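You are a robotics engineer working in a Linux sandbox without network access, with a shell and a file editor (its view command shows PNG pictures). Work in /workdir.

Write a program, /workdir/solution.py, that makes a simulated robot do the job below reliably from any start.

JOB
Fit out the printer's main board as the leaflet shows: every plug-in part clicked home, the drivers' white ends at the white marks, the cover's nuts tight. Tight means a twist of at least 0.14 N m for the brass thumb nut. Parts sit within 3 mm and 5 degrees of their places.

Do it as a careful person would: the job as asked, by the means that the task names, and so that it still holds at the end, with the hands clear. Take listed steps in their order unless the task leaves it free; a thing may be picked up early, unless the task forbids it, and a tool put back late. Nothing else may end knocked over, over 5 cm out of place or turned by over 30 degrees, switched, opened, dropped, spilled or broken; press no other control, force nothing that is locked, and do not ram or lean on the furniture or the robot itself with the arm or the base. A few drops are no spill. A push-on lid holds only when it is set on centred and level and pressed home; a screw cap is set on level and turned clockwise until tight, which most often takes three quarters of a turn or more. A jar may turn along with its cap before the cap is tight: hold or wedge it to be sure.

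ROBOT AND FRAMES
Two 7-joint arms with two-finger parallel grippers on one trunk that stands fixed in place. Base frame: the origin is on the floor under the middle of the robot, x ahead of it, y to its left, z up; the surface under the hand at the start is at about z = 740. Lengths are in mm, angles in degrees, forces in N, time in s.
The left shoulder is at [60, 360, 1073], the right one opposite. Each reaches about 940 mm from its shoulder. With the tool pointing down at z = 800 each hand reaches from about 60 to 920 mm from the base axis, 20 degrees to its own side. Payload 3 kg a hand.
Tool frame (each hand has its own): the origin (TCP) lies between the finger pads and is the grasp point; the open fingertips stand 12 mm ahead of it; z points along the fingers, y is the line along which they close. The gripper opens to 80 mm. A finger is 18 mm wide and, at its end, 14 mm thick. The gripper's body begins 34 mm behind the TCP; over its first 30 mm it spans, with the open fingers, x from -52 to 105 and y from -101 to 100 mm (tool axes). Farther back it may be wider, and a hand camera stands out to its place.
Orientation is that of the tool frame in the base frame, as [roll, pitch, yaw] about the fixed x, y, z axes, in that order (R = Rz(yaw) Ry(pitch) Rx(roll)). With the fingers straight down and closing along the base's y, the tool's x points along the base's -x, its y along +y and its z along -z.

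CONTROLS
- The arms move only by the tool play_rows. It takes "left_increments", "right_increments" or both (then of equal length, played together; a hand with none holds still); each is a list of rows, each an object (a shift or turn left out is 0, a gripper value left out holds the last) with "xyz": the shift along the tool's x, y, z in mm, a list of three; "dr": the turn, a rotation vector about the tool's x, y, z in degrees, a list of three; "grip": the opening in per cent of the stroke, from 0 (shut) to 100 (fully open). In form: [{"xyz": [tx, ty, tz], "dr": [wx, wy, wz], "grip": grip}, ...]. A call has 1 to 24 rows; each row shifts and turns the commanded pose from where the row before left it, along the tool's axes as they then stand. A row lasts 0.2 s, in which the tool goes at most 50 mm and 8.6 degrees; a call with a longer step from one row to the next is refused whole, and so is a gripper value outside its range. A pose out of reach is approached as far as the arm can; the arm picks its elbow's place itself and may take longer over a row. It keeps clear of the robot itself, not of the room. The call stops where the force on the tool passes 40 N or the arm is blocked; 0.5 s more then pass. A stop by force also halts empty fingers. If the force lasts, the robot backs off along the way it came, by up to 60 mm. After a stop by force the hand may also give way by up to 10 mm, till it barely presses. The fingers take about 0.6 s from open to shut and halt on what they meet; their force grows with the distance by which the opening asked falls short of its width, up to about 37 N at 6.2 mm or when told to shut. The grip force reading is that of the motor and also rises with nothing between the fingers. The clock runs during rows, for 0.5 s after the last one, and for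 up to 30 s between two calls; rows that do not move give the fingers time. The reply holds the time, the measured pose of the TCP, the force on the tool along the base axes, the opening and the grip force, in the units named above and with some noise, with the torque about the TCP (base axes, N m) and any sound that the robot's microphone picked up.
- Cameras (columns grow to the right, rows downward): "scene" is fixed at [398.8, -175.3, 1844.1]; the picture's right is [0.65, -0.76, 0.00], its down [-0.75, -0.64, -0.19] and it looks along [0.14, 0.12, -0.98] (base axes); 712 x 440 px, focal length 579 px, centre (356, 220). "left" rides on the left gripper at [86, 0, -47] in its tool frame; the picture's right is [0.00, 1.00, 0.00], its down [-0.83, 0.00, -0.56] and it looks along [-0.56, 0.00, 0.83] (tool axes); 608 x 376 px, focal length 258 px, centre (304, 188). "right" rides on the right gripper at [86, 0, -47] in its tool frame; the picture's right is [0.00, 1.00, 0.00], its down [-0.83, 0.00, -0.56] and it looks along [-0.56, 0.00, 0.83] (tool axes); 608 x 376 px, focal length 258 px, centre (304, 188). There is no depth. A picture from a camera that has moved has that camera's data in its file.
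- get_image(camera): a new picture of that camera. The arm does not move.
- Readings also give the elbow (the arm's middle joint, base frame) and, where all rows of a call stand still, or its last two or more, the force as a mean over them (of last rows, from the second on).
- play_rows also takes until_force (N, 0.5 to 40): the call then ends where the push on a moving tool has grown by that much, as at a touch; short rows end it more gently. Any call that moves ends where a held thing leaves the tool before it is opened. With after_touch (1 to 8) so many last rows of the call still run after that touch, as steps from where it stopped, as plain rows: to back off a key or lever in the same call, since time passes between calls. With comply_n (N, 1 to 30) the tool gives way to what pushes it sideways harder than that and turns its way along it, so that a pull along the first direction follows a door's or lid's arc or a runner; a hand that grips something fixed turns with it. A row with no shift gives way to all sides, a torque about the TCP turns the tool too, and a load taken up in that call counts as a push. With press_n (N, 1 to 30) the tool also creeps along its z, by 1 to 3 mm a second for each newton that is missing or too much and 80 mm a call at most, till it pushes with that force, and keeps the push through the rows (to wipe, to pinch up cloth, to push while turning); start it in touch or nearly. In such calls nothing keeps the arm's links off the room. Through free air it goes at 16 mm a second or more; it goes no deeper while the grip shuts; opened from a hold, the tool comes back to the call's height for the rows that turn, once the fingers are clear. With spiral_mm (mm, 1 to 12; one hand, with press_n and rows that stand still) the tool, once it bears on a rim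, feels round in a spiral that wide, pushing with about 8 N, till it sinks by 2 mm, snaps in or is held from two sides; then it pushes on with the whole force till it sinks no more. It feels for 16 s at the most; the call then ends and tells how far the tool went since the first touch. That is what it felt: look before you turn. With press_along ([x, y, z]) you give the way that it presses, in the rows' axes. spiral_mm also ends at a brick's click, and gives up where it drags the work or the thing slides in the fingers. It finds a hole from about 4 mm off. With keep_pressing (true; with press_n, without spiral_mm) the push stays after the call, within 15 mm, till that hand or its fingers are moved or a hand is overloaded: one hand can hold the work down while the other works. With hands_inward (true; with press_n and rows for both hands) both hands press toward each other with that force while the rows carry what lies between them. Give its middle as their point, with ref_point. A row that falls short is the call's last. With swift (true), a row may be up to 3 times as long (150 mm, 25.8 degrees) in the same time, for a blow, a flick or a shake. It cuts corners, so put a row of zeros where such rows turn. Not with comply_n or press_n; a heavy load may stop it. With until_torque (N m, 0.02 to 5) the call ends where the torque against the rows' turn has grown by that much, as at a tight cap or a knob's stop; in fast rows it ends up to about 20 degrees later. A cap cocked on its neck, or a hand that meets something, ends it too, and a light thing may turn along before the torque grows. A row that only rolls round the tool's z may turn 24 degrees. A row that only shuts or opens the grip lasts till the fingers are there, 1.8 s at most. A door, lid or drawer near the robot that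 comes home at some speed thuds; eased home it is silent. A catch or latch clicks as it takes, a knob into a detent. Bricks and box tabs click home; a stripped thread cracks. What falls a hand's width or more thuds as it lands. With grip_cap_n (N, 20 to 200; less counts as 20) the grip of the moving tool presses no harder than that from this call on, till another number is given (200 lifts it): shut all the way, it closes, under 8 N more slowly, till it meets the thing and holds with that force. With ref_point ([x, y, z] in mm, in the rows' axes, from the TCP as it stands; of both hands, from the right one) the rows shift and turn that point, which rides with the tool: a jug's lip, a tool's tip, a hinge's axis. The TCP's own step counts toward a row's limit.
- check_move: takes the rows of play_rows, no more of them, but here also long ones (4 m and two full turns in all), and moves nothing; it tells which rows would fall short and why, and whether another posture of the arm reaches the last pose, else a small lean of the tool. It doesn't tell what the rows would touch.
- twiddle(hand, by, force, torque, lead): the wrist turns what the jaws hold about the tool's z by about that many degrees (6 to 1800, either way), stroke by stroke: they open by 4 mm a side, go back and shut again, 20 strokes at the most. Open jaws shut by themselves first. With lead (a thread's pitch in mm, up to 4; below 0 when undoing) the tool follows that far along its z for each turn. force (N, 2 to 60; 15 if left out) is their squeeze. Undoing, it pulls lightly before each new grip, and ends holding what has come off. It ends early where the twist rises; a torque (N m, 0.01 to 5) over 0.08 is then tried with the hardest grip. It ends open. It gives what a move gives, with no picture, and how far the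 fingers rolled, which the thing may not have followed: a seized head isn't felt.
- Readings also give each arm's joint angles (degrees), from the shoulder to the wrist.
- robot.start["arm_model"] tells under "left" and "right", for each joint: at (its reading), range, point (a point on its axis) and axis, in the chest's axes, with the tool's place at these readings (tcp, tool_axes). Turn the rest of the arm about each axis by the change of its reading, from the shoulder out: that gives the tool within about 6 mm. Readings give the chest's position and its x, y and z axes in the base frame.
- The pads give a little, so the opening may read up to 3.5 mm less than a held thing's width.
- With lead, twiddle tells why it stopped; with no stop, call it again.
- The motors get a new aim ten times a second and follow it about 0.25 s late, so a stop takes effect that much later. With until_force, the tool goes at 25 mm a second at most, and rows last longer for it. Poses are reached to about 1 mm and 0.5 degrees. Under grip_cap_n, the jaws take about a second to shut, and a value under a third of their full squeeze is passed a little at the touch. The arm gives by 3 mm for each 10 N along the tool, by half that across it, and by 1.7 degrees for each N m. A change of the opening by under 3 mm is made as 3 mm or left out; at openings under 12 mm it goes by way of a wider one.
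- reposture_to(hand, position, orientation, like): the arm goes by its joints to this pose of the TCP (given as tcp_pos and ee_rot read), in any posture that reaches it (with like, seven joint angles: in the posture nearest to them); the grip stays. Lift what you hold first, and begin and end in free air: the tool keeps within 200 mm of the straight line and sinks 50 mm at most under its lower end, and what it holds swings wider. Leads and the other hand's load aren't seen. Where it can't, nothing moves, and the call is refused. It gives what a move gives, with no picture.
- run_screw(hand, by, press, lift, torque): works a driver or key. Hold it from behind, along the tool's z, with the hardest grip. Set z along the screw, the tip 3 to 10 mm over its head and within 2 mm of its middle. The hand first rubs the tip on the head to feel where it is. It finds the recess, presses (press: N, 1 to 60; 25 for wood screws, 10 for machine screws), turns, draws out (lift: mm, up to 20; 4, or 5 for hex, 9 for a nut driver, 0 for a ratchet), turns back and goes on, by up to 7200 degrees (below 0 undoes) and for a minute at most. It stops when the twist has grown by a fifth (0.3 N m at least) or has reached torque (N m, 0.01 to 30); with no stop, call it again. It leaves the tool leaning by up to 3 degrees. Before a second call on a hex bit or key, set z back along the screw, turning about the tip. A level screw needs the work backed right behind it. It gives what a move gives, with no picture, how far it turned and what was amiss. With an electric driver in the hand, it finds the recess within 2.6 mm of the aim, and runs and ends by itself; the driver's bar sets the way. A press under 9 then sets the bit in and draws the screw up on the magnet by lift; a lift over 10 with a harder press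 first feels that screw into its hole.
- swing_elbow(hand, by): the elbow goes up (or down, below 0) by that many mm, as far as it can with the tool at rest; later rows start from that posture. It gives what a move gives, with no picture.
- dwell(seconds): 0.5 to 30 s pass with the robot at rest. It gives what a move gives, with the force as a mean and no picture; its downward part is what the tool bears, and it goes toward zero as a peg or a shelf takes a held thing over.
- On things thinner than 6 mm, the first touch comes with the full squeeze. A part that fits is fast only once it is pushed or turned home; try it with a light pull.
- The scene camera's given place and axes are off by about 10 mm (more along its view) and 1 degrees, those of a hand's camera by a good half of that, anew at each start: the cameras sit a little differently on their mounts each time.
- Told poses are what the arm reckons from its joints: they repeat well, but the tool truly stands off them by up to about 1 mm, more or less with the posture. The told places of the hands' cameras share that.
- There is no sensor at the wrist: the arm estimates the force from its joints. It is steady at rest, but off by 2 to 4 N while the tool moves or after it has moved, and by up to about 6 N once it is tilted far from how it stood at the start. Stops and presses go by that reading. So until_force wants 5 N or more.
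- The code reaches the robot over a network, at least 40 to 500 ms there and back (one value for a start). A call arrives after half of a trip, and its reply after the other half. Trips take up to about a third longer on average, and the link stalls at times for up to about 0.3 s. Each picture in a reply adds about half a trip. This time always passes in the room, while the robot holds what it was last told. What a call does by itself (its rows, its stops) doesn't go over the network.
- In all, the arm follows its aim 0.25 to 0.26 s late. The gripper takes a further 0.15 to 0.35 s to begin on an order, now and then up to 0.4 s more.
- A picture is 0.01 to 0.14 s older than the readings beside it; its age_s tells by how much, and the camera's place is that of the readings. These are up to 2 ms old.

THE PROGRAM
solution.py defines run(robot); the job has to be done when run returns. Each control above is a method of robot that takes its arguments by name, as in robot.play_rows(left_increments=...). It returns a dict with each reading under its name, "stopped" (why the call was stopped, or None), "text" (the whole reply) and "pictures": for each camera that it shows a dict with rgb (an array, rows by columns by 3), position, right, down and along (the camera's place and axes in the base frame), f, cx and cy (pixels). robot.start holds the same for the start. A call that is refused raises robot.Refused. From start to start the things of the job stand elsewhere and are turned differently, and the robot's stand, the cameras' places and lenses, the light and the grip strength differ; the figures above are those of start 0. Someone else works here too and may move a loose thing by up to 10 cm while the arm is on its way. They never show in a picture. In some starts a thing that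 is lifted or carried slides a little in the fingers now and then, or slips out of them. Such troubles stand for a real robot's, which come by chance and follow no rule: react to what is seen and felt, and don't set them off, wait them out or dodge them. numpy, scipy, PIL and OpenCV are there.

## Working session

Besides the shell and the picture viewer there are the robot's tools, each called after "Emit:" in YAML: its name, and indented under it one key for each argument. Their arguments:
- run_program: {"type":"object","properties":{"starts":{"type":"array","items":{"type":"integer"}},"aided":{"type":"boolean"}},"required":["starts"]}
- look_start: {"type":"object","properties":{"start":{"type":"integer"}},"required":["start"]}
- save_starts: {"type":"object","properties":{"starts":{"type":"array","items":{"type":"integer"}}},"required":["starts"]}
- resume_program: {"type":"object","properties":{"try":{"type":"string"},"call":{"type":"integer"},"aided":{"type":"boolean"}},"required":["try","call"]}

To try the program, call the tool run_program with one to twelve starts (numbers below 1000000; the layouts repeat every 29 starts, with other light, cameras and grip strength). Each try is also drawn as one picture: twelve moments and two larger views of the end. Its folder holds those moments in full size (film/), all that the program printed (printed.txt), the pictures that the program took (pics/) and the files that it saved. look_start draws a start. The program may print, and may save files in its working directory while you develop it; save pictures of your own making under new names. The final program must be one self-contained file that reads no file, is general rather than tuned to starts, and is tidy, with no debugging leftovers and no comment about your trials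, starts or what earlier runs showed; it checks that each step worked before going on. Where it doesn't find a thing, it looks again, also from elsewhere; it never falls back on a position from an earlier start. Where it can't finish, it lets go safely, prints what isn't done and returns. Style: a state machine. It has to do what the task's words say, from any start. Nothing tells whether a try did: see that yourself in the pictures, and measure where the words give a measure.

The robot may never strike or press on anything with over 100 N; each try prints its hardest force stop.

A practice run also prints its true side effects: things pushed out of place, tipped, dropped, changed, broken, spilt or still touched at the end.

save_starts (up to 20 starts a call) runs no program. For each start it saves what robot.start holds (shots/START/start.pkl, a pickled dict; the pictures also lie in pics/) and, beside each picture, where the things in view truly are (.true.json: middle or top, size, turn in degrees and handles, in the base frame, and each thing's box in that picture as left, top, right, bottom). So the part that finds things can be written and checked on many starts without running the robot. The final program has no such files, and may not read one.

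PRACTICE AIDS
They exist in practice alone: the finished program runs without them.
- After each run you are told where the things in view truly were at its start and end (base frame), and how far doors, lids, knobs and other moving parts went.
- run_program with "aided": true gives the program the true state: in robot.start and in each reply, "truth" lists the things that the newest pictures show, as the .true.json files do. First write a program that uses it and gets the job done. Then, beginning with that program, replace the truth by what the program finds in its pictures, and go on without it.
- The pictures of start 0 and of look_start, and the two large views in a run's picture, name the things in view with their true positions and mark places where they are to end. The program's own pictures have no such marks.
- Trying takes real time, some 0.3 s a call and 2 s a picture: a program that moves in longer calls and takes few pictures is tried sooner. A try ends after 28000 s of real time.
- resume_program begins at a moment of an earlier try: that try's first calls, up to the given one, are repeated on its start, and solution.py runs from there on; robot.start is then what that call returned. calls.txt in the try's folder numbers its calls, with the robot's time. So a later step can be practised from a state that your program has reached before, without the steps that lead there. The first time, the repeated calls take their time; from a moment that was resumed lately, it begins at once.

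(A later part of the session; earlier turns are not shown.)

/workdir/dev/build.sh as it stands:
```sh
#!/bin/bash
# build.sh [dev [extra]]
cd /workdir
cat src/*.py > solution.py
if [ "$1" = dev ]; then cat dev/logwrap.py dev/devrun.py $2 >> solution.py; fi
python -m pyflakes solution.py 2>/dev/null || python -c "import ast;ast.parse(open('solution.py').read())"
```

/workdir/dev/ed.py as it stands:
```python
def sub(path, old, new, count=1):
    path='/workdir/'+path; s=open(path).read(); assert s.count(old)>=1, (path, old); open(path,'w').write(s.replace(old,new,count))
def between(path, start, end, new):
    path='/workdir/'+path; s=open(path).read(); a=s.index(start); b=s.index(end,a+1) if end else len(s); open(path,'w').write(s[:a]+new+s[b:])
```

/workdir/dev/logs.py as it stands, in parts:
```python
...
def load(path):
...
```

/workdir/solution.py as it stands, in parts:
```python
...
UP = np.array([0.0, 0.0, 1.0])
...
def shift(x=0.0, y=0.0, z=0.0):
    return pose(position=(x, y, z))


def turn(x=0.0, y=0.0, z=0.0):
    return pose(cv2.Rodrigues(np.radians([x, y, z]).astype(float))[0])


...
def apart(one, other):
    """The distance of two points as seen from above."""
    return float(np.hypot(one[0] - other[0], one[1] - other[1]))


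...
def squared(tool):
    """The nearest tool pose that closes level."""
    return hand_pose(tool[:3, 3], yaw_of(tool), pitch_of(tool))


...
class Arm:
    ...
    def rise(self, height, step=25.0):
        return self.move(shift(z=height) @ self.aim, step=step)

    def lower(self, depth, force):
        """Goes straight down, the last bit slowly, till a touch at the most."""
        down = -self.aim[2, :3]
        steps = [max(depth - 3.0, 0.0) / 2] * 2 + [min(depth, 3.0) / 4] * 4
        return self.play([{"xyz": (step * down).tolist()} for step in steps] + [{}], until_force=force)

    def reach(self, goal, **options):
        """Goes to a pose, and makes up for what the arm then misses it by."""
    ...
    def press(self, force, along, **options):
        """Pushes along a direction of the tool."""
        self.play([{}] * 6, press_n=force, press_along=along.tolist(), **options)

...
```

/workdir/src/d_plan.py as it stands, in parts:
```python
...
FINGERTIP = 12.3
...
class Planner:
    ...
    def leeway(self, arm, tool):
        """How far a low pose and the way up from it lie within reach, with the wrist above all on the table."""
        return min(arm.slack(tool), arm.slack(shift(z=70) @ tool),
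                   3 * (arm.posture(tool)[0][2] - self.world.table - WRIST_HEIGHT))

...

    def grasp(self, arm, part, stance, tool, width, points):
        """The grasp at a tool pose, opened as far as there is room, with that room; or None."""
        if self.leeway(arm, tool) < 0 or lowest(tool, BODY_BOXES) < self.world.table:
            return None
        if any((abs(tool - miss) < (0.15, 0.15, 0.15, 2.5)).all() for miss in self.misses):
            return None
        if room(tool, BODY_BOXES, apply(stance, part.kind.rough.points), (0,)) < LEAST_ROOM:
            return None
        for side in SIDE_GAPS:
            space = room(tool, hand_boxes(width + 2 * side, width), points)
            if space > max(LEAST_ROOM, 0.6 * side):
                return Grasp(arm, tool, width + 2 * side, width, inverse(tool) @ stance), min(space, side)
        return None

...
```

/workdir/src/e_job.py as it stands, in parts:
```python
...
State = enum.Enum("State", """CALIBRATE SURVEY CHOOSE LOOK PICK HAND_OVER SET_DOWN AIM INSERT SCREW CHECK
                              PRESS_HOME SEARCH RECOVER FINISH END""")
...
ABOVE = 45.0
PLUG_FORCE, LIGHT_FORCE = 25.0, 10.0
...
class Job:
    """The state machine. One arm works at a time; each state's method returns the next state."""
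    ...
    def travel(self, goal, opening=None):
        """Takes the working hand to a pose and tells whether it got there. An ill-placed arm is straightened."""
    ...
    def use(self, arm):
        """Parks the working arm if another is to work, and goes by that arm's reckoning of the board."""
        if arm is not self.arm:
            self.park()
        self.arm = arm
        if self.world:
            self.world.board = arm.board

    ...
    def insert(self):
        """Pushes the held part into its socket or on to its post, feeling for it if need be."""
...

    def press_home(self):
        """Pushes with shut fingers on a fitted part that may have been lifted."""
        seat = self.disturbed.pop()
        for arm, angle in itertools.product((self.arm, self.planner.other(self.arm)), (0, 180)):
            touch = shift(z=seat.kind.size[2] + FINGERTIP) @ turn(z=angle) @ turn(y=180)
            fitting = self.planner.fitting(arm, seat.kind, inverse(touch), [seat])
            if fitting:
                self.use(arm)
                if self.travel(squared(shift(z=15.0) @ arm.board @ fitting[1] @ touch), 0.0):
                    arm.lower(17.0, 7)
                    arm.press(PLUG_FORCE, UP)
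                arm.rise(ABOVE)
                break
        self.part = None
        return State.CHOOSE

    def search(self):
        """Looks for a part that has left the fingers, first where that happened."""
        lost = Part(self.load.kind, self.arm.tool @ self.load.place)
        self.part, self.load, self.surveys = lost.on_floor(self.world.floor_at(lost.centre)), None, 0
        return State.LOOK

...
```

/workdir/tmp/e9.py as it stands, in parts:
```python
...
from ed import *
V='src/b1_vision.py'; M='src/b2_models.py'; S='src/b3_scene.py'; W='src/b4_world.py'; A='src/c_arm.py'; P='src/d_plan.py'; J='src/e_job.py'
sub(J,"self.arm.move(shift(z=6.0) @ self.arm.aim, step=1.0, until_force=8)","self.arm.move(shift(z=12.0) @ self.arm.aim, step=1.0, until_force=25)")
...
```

```bash
cd /workdir && python dev/calls.py 029_start17 32 40 j; cat runs/029_start17/printed.txt | tail; tail -30 runs/029_start17/calls.txt | cut -c1-200 | head -5
```

```text
32 r 3 [ -0.1  -0.1 -45. ]   t 1617.9 [479.9, -19.8, 804.9] [-179.9, 0.1, -179.9] F [0.9, -1.5, -0.6] g 19.3 [31.1, 26.0, 7.2, 128.4, -7.6, 26.0, 44.3] 
-- choose
-- press_home
-- choose
-- press_home
-- choose
-- press_home
-- choose
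-- press_home
-- choose
-- press_home
33 r 14 [ -39.8 -450.7 -148.2] [80]  t 1622.5 [518.6, -471.1, 952.6] [-179.9, -0.1, -180.0] F [1.1, 0.1, 0.0] g 80.0 [-1.0, -2.7, -12.6, 141.1, -1.0, 41.6, -12.8] 
34 r 0   {'by': 300} t 1623.8 [518.7, -470.8, 952.6] [-179.9, -0.1, -180.0] F [1.1, 0.1, -0.1] g 80.0 [-1.0, -2.7, -12.6, 141.1, -1.1, 41.6, -12.8] right hand out of reach, approached as far as the arm can: row 1
35 r 0   {'position': [620.2, -500.0, 952.9000000000001], 'orientation': [180.0, 0.0, 180.0], 'like': [-15.0, 15.0, 0.0, 120.0, 0.0, 45.0, -15.0]} t 1625.5 [621.0, -500.0, 953.0] [179.8, -0.1, 180.0] F [-0.2, 0.1, -0.5] g 80.0 [-12.8, 13.4, -1.3, 119.6, 0.6, 47.2, -14.5] 
36 l 19 [-413.1 -353.5  149.2] [0]  t 1631.1 [700.1, -97.8, 803.7] [179.8, -0.1, 90.2] F [-2.9, -1.0, -1.2] g 0.0 [26.2, 68.0, 18.2, 51.9, -19.3, 62.4, -47.4] 
37 l 7 [ 0.  0. 17.]  {'until_force': 7} t 1632.9 [700.2, -97.8, 793.9] [179.8, -0.1, 90.2] F [-1.8, 0.4, 1.4] g 0.0 [26.4, 69.1, 18.0, 51.3, -19.3, 61.9, -47.5] stopped in row 3 (left hand): the force on the tool changed by as much as was asked; the commanded pose now lies on the row's line, as far along as the tool got
38 l 6 [0 0 0]  {'press_n': 25.0} t 1635.0 [701.2, -97.1, 792.9] [179.7, -0.1, 90.3] F [-12.9, 10.5, 25.8] g 0.0 [26.5, 69.7, 17.9, 50.4, -19.3, 62.1, -47.6] 
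39 l 3 [  0.1   0.2 -45. ]   t 1636.5 [700.3, -97.5, 824.0] [179.8, -0.1, 90.2] F [-1.7, 0.7, 1.2] g 0.0 [26.0, 65.7, 18.3, 53.1, -18.8, 63.5, -47.5] 
-- choose
-- press_home
-- choose
-- look
40 l 10 [ 144.8 -113.3  -23.5] [80]  t 1640.2 [539.5, 1.0, 847.2] [-179.8, -0.2, 137.9] F [-1.0, 0.2, -0.9] g 80.0 [23.5, 28.2, 13.4, 116.2, -10.2, 36.9, 1.6] 
Not done: 4 x nut
630 1692.8 s reposture_to
631 1698.6 s play_rows
632 1700.2 s play_rows
633 1700.6 s get_image
634 1702.6 s play_rows
```

```bash
cd /workdir && cat > tmp/q.py <<'E'
import pickle,sys
f=open(f'/workdir/runs/{sys.argv[1]}/log.pkl','rb')
prev={}
while True:
    try: e=pickle.load(f)
    except Exception: break
    if e['call']=='note': continue
    t=e['reply'].get('truth')
    if not t: continue
    for x in t:
        if sys.argv[2] in x.get('name',''):
            k=x['name']; v={a:b for a,b in x.items() if a not in('box','name','size','boxes')}
            if prev.get(k)!=v: print(e.get('n'),k,v); prev[k]=v
E
python tmp/q.py 029_start17 driver | cut -c1-220 | head -40
```

```text
(no output)
```

```bash
cd /workdir && python - <<'E'
import pickle
f=open('runs/026_start17/log.pkl','rb')
e=pickle.load(f); print(e['reply']['truth'][:12])
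E
cat dev/resume.py; cat dev/show.py
```

```text
[{'name': 'spacer sleeve', 'centre': [771.0, -22.0, 746.0], 'size': [12.0, 12.0, 40.0], 'yaw': -90.0, 'tilt': 90, 'foot_top_z': [738.0, 755.0]}, {'name': 'spacer sleeve', 'centre': [806.0, 168.0, 766.0], 'size': [12.0, 12.0, 40.0], 'yaw': 172.0, 'tilt': 0, 'foot_top_z': [746.0, 786.0]}, {'name': 'spacer sleeve', 'centre': [511.0, -8.0, 760.0], 'size': [12.0, 12.0, 40.0], 'yaw': -149.0, 'tilt': 0, 'foot_top_z': [740.0, 780.0]}, {'name': 'spacer sleeve', 'centre': [554.0, -4.0, 760.0], 'size': [12.0, 12.0, 40.0], 'yaw': -47.0, 'tilt': 0, 'foot_top_z': [740.0, 780.0]}, {'name': 'fan cover', 'centre': [763.0, -325.0, 752.0], 'size': [170.0, 120.0, 24.0], 'yaw': -167.0, 'tilt': 0, 'foot_top_z': [740.0, 764.0]}, {'name': 'motor driver', 'centre': [688.0, 173.0, 751.0], 'size': [15.0, 20.0, 22.0], 'yaw': -132.0, 'tilt': 0, 'foot_top_z': [740.0, 762.0]}, {'name': 'motor driver', 'centre': [555.0, 212.0, 751.0], 'size': [15.0, 20.0, 22.0], 'yaw': 30.0, 'tilt': 0, 'foot_top_z': [740.0, 762.0]}, {'name': 'motor driver', 'centre': [606.0, 73.0, 751.0], 'size': [15.0, 20.0, 22.0], 'yaw': -58.0, 'tilt': 0, 'foot_top_z': [740.0, 762.0]}, {'name': 'motor driver', 'centre': [574.0, 130.0, 751.0], 'size': [15.0, 20.0, 22.0], 'yaw': -112.0, 'tilt': 0, 'foot_top_z': [740.0, 762.0]}, {'name': 'motor driver', 'centre': [478.0, -96.0, 751.0], 'size': [15.0, 20.0, 22.0], 'yaw': -50.0, 'tilt': 0, 'foot_top_z': [740.0, 762.0]}, {'name': 'terminal block', 'centre': [473.0, -19.0, 751.0], 'size': [16.0, 12.0, 23.0], 'yaw': -42.0, 'tilt': 0, 'foot_top_z': [740.0, 763.0]}, {'name': 'terminal block', 'centre': [536.0, -100.0, 751.0], 'size': [16.0, 12.0, 23.0], 'yaw': 118.0, 'tilt': 0, 'foot_top_z': [740.0, 763.0]}]


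# ======== development only: takes up the state that an earlier try had at a CHOOSE ========
def run(robot):
    import base64
    first, r = _pickle.loads(base64.b64decode(_STATE))
    now = robot.start
    class R:
        start = dict(now, arm_model=first['arm_model'], pictures={k: dict(p, rgb=np.zeros((2, 2, 3))) for k, p in first['pictures'].items()}, **{k: v for k, v in first.items() if k.startswith(('left_', 'right_', 'chest'))})
        def __getattr__(s, k): return getattr(robot, k)
    spy = _Spy(R()); _trace(spy)
    job = Job(spy)
    kinds = {st[0].kind.name: st[0].kind for st in STEPS}
    for a, m, b in zip(job.arms, r['mounts'], r['boards']):
        a.reply.update(r['reply']); a.mount, a.board = m, b; a.aim = a.tool
    job.arm = job.arms[r['arm'] == 'right']
    w = job.world = World.__new__(World); w.board = r['board']; w.leaflet, w.tray = r['furniture']
    w.parts = [Part(kinds[k], p) for k, p in r['parts']]; w.assembly, w.steps = BOARD, STEPS
    for st, left in zip(STEPS, r['steps']):
        for s in st:
            if not any(np.allclose(s.place, p) for p in left): w.add_fitted(s, s.place)
    job.planner = Planner(w, job.arms); job.surveys = 1
    Job.calibrate = lambda self: State.CHOOSE
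    if _UNTIL:
        choose = Job.choose
        Job.choose = lambda self: choose(self) if any(st and st[0].kind.name == _UNTIL for st in self.world.steps) else State.END
    job.run()
"""show.py RUN:N[:half] ... -> tmp/a.png: the views of the state that begins at call N, with the result drawn"""
import sys; sys.path.insert(0,'/workdir/dev')
from vis import *
ims=[];labels=[];cache={}
for a in sys.argv[1:]:
    run,n,*h=a.split(':'); R=cache.setdefault(run,None) or replay('runs/'+run); cache[run]=R
    i,r=[(i,r) for i,r in enumerate(R) if r['n']==int(n) and r['views']][0]
    nx=R[i+1]; p=nx['part'] or r['part']
    for v in r['views'][:2]:
        c=p.centre if p else (v.tool@r['load'].place)[:3,3]
        px=v.pixels(c).astype(int); w=int(h[0]) if h else 55; box=[px[0]-w,px[1]-w*3//4,px[0]+w,px[1]+w*3//4]
        items=[(p.kind.shape,p.place)] if nx['part'] else []
        ims.append(overlay(v,items,max(1,round(165/w)),box).resize((330,248),Image.BICUBIC)); labels.append(a)
    for t in v.truth or []:
        if 'centre' in t and apart(t['centre'],c)<22: print(a,t['name'],t['centre'],t['yaw'],t['tilt'],t['foot_top_z'])
mont(ims,4,'tmp/a.png',labels)
```

```bash
cd /workdir && python - <<'E'
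import sys; sys.path.insert(0,'dev')
from ed import *
between('src/e_job.py','    def press_home(self):','    def search(self):','''    def press_home(self):
        """Pushes with shut fingers on a fitted part that may have been lifted."""
        arm, touch = self.planner.pressing(self.disturbed.pop(), self.arm)
        self.use(arm)
        if self.travel(shift(z=15.0) @ touch, 0.0) and arm.reach(shift(z=8.0) @ touch):
            arm.lower(10.0, 7)
            arm.press(PLUG_FORCE, UP)
        arm.rise(ABOVE)
        self.part = None
        return State.CHOOSE

''')
sub('src/d_plan.py','''    def grasp(self, arm, part, stance, tool, width, points):''','''    def pressing(self, seat, working):
        """An arm, best the working one, and its tool pose with the shut fingers on top of a fitted part."""
        touch = seat.place @ shift(z=seat.kind.size[2] + FINGERTIP)
        options = [(arm, squared(arm.board @ touch @ turn(z=angle) @ turn(y=180))) for arm in self.arms for angle in (0, 180)]
        return max(options, key=lambda option: min(self.leeway(*option), 40.0 if option[0] is working else 20.0))

    def grasp(self, arm, part, stance, tool, width, points):''')
E
cat >> dev/peek.py <<'E'


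# ======== development only: pictures round a press ========
_ph = Job.press_home
def _press_home(self):
    def peek(tag):
        t = self.robot.get_image(camera=self.arm.side).get('truth') or []
        print(tag, [(x['name'][:6], x['centre'], x['tilt'], x['foot_top_z']) for x in t if 'centre' in x and apart(x['centre'], c) < 6])
    seat = self.disturbed[-1]; c = (self.world.board @ seat.place)[:3, 3]
    peek('before'); r = _ph(self); peek('after'); return r
Job.press_home = _press_home
E
python dev/mkresume.py 026_start17 565 until=sleeve && cat dev/peek.py >> solution.py && python -c "import ast;ast.parse(open('solution.py').read())"
```

```text
(no output)
```

Emit:
resume_program:
  try: "026_start17"
  call: 565
  aided: true

```text
start 17: the program ran to its end; ended at 1808 s after 128 calls; force stops 0; side effects: none; picture: runs/030_start17/film.png
truly, at the start (base frame, mm): spacer sleeve middle [771.0, -22.0, 746.0], turned -90.0 degrees; spacer sleeve middle [806.0, 168.0, 766.0], turned 172.0 degrees; spacer sleeve middle [511.0, -8.0, 760.0], turned -149.0 degrees; spacer sleeve middle [554.0, -4.0, 760.0], turned -47.0 degrees; fan cover middle [763.0, -325.0, 752.0], turned -167.0 degrees; motor driver middle [688.0, 173.0, 751.0], turned -132.0 degrees; motor driver middle [555.0, 212.0, 751.0], turned 30.0 degrees; motor driver middle [606.0, 73.0, 751.0], turned -58.0 degrees; motor driver middle [574.0, 130.0, 751.0], turned -112.0 degrees; motor driver middle [478.0, -96.0, 751.0], turned -50.0 degrees; terminal block middle [473.0, -19.0, 751.0], turned -42.0 degrees; terminal block middle [536.0, -100.0, 751.0], turned 118.0 degrees; red fuse middle [728.0, 315.0, 743.0], turned -54.0 degrees; blue fuse middle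 [503.0, 252.0, 743.0], turned -143.0 degrees; yellow relay middle [520.0, -386.0, 753.0], turned 31.0 degrees; brass thumb nut middle [730.0, 270.0, 748.0], turned -52.0 degrees
truly, at the end (base frame, mm): spacer sleeve middle [630.0, -145.0, 776.0], turned 3.0 degrees; spacer sleeve middle [730.0, 5.0, 776.0], turned -72.0 degrees; spacer sleeve middle [730.0, -145.0, 776.0], turned -138.0 degrees; spacer sleeve middle [630.0, 5.0, 776.0], turned -131.0 degrees; fan cover middle [763.0, -325.0, 752.0], turned -167.0 degrees; motor driver middle [700.0, -98.0, 767.0], turned -90.0 degrees; motor driver middle [700.0, -70.0, 767.0], turned -90.0 degrees; motor driver middle [700.0, -42.0, 767.0], turned -90.0 degrees; motor driver middle [700.0, -14.0, 767.0], turned -90.0 degrees; motor driver middle [700.0, -126.0, 767.0], turned -90.0 degrees; terminal block middle [652.0, -18.0, 768.0], turned 90.0 degrees; terminal block middle [652.0, -46.0, 768.0], turned 91.0 degrees; red fuse middle [652.0, -73.0, 765.0], turned -90.0 degrees; blue fuse middle [652.0, -92.0, 765.0], turned -90.0 degrees; yellow relay middle [652.0, -120.0, 769.0], turned 90.0 degrees; brass thumb nut middle [730.0, 270.0, 748.0], turned -52.0 degrees
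before [('red fu', [652.0, -73.0, 766.0], 0, [756.0, 776.0])]
after [('red fu', [652.0, -73.0, 765.0], 1, [756.0, 775.0])]
before [('blue f', [652.0, -91.0, 766.0], 6, [756.0, 776.0])]
after [('blue f', [652.0, -92.0, 765.0], 3, [756.0, 775.0])]
before [('yellow', [652.0, -120.0, 769.0], 1, [756.0, 782.0])]
after [('yellow', [652.0, -120.0, 769.0], 0, [756.0, 782.0])]
before [('motor ', [700.0, -126.0, 767.0], 1, [756.0, 778.0])]
after [('motor ', [700.0, -126.0, 767.0], 0, [756.0, 778.0])]
before [('motor ', [701.0, -100.0, 769.0], 15, [756.0, 782.0])]
after [('motor ', [700.0, -98.0, 767.0], 0, [756.0, 778.0])]
before [('motor ', [700.0, -70.0, 767.0], 0, [756.0, 778.0])]
after [('motor ', [700.0, -70.0, 767.0], 0, [756.0, 778.0])]
Not done: 1 x cover
Not done: 4 x nut
```

```bash
cd /workdir && python dev/calls.py 030_start17 7 100 | cut -c1-250 | grep -v "^--" | grep -E "press_n|heard|until_force|grip_cap"
```

```text
13 r 7 [ 0.  -0.  15.4]  {'until_force': 10} t 1575.0 [675.6, -92.8, 770.5] [179.9, 0.0, -179.7] F [-0.4, -0.4, -1.4] g 42.0  
14 r 1 [0 0 0] [0] {'grip_cap_n': 20} t 1576.5 [675.9, -93.3, 770.6] [-179.9, 0.1, -179.1] F [1.3, -3.3, -1.4] g 32.3  
15 r 13 [  0.   0. -12.]  {'until_force': 25} t 1580.0 [674.9, -94.2, 774.4] [-179.9, -0.1, -178.7] F [7.2, -1.5, -17.0] g 31.5  
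24 r 7 [ 0.   0.  15.4]  {'until_force': 10} t 1601.0 [676.2, -93.6, 770.5] [179.9, -0.2, 179.8] F [1.3, -1.6, -0.1] g 44.7  
25 r 1 [0 0 0] [0] {'grip_cap_n': 20} t 1602.7 [676.1, -93.2, 770.7] [179.8, -0.2, -179.2] F [1.1, -2.0, 0.0] g 32.3  
26 r 13 [  0.   0. -12.]  {'until_force': 25} t 1606.9 [675.4, -94.4, 778.1] [-179.9, -0.2, -179.0] F [1.2, -3.5, -10.0] g 30.0  
37 r 7 [ 0.   0.  20.5]  {'until_force': 10} t 1633.4 [676.0, -94.4, 770.7] [-180.0, 0.0, -179.6] F [-0.3, 0.7, 0.8] g 43.0  
38 r 1 [0 0 0] [0] {'grip_cap_n': 20} t 1635.3 [676.5, -94.8, 771.7] [-179.8, 0.4, -178.6] F [-1.0, -0.5, 3.1] g 26.0  
39 r 13 [  0.   0. -12.]  {'until_force': 25} t 1638.9 [675.8, -94.5, 783.5] [-179.8, 0.1, -179.1] F [-1.6, -1.9, 2.4] g 13.4  
42 r 7 [-10.1   0.   43.8]  {'until_force': 7} t 1648.0 [480.0, -20.0, 754.1] [-179.6, -13.1, -179.9] F [-1.4, -1.6, -1.2] g 11.5  
43 r 1 [0 0 0] [20] {'grip_cap_n': 200} t 1649.5 [480.0, -20.1, 754.0] [179.9, -13.2, -179.8] F [-0.8, -1.9, -1.1] g 19.5  
49 r 7 [ 0. -0. 10.]  {'until_force': 7} t 1662.0 [652.5, -72.3, 787.9] [-180.0, -0.1, -90.0] F [1.3, -1.2, 0.3] g 0.0  stopped in row 5 (right hand): the force on the tool changed by as much as was asked; the commanded pose now lies on the row's lin
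50 r 6 [0 0 0]  {'press_n': 25.0} t 1664.2 [652.6, -71.5, 786.8] [-179.7, -0.1, -89.9] F [-8.1, -4.9, 26.5] g 0.0  
58 r 7 [ 0. -0. 10.]  {'until_force': 7} t 1675.5 [652.1, -91.6, 787.9] [-180.0, -0.1, -90.0] F [1.7, -1.0, -0.4] g 0.0  stopped in row 7 (right hand): the force on the tool changed by as much as was asked; the commanded pose now lies on the row's li
59 r 6 [0 0 0]  {'press_n': 25.0} t 1677.7 [652.1, -90.9, 786.7] [-179.9, -0.1, -89.9] F [-9.4, -5.2, 24.3] g 0.0  
65 r 7 [ 0. -0. 10.]  {'until_force': 7} t 1686.4 [652.0, -120.2, 793.9] [-180.0, -0.1, -90.0] F [-0.2, -0.8, -0.2] g 0.0  stopped in row 7 (right hand): the force on the tool changed by as much as was asked; the commanded pose now lies on the row's 
66 r 6 [0 0 0]  {'press_n': 25.0} t 1688.6 [652.1, -120.2, 793.5] [-180.0, -0.2, -90.0] F [-11.7, -6.2, 26.7] g 0.0  
72 r 7 [ 0.  0. 10.]  {'until_force': 7} t 1697.6 [700.5, -126.1, 790.0] [-180.0, -0.1, -90.0] F [-1.5, -2.2, 5.4] g 0.0  
73 r 6 [0 0 0]  {'press_n': 25.0} t 1699.7 [700.7, -125.9, 789.7] [-179.9, -0.2, -90.0] F [-11.5, -6.0, 26.6] g 0.0  
79 r 7 [ 0. -0. 10.]  {'until_force': 7} t 1708.2 [700.4, -97.1, 793.1] [-180.0, -0.1, -90.0] F [0.7, 0.4, -0.1] g 0.0  stopped in row 5 (right hand): the force on the tool changed by as much as was asked; the commanded pose now lies on the row's lin
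80 r 6 [0 0 0]  {'press_n': 25.0} t 1710.3 [699.0, -94.3, 789.7] [-179.9, 0.0, -89.9] F [-14.8, -0.1, 26.2] g 0.0  
86 r 7 [ 0. -0. 10.]  {'until_force': 7} t 1718.9 [699.8, -69.6, 789.7] [-180.0, 0.0, -89.9] F [-1.9, -1.2, 6.4] g 0.0  
87 r 6 [0 0 0]  {'press_n': 25.0} t 1721.1 [700.2, -69.4, 789.5] [-180.0, -0.1, -89.9] F [-10.9, -5.3, 25.3] g 0.0  
```

```bash
cd /workdir && dev/build.sh dev && python -c "import ast;ast.parse(open('solution.py').read())"
```

```text
(no output)
```

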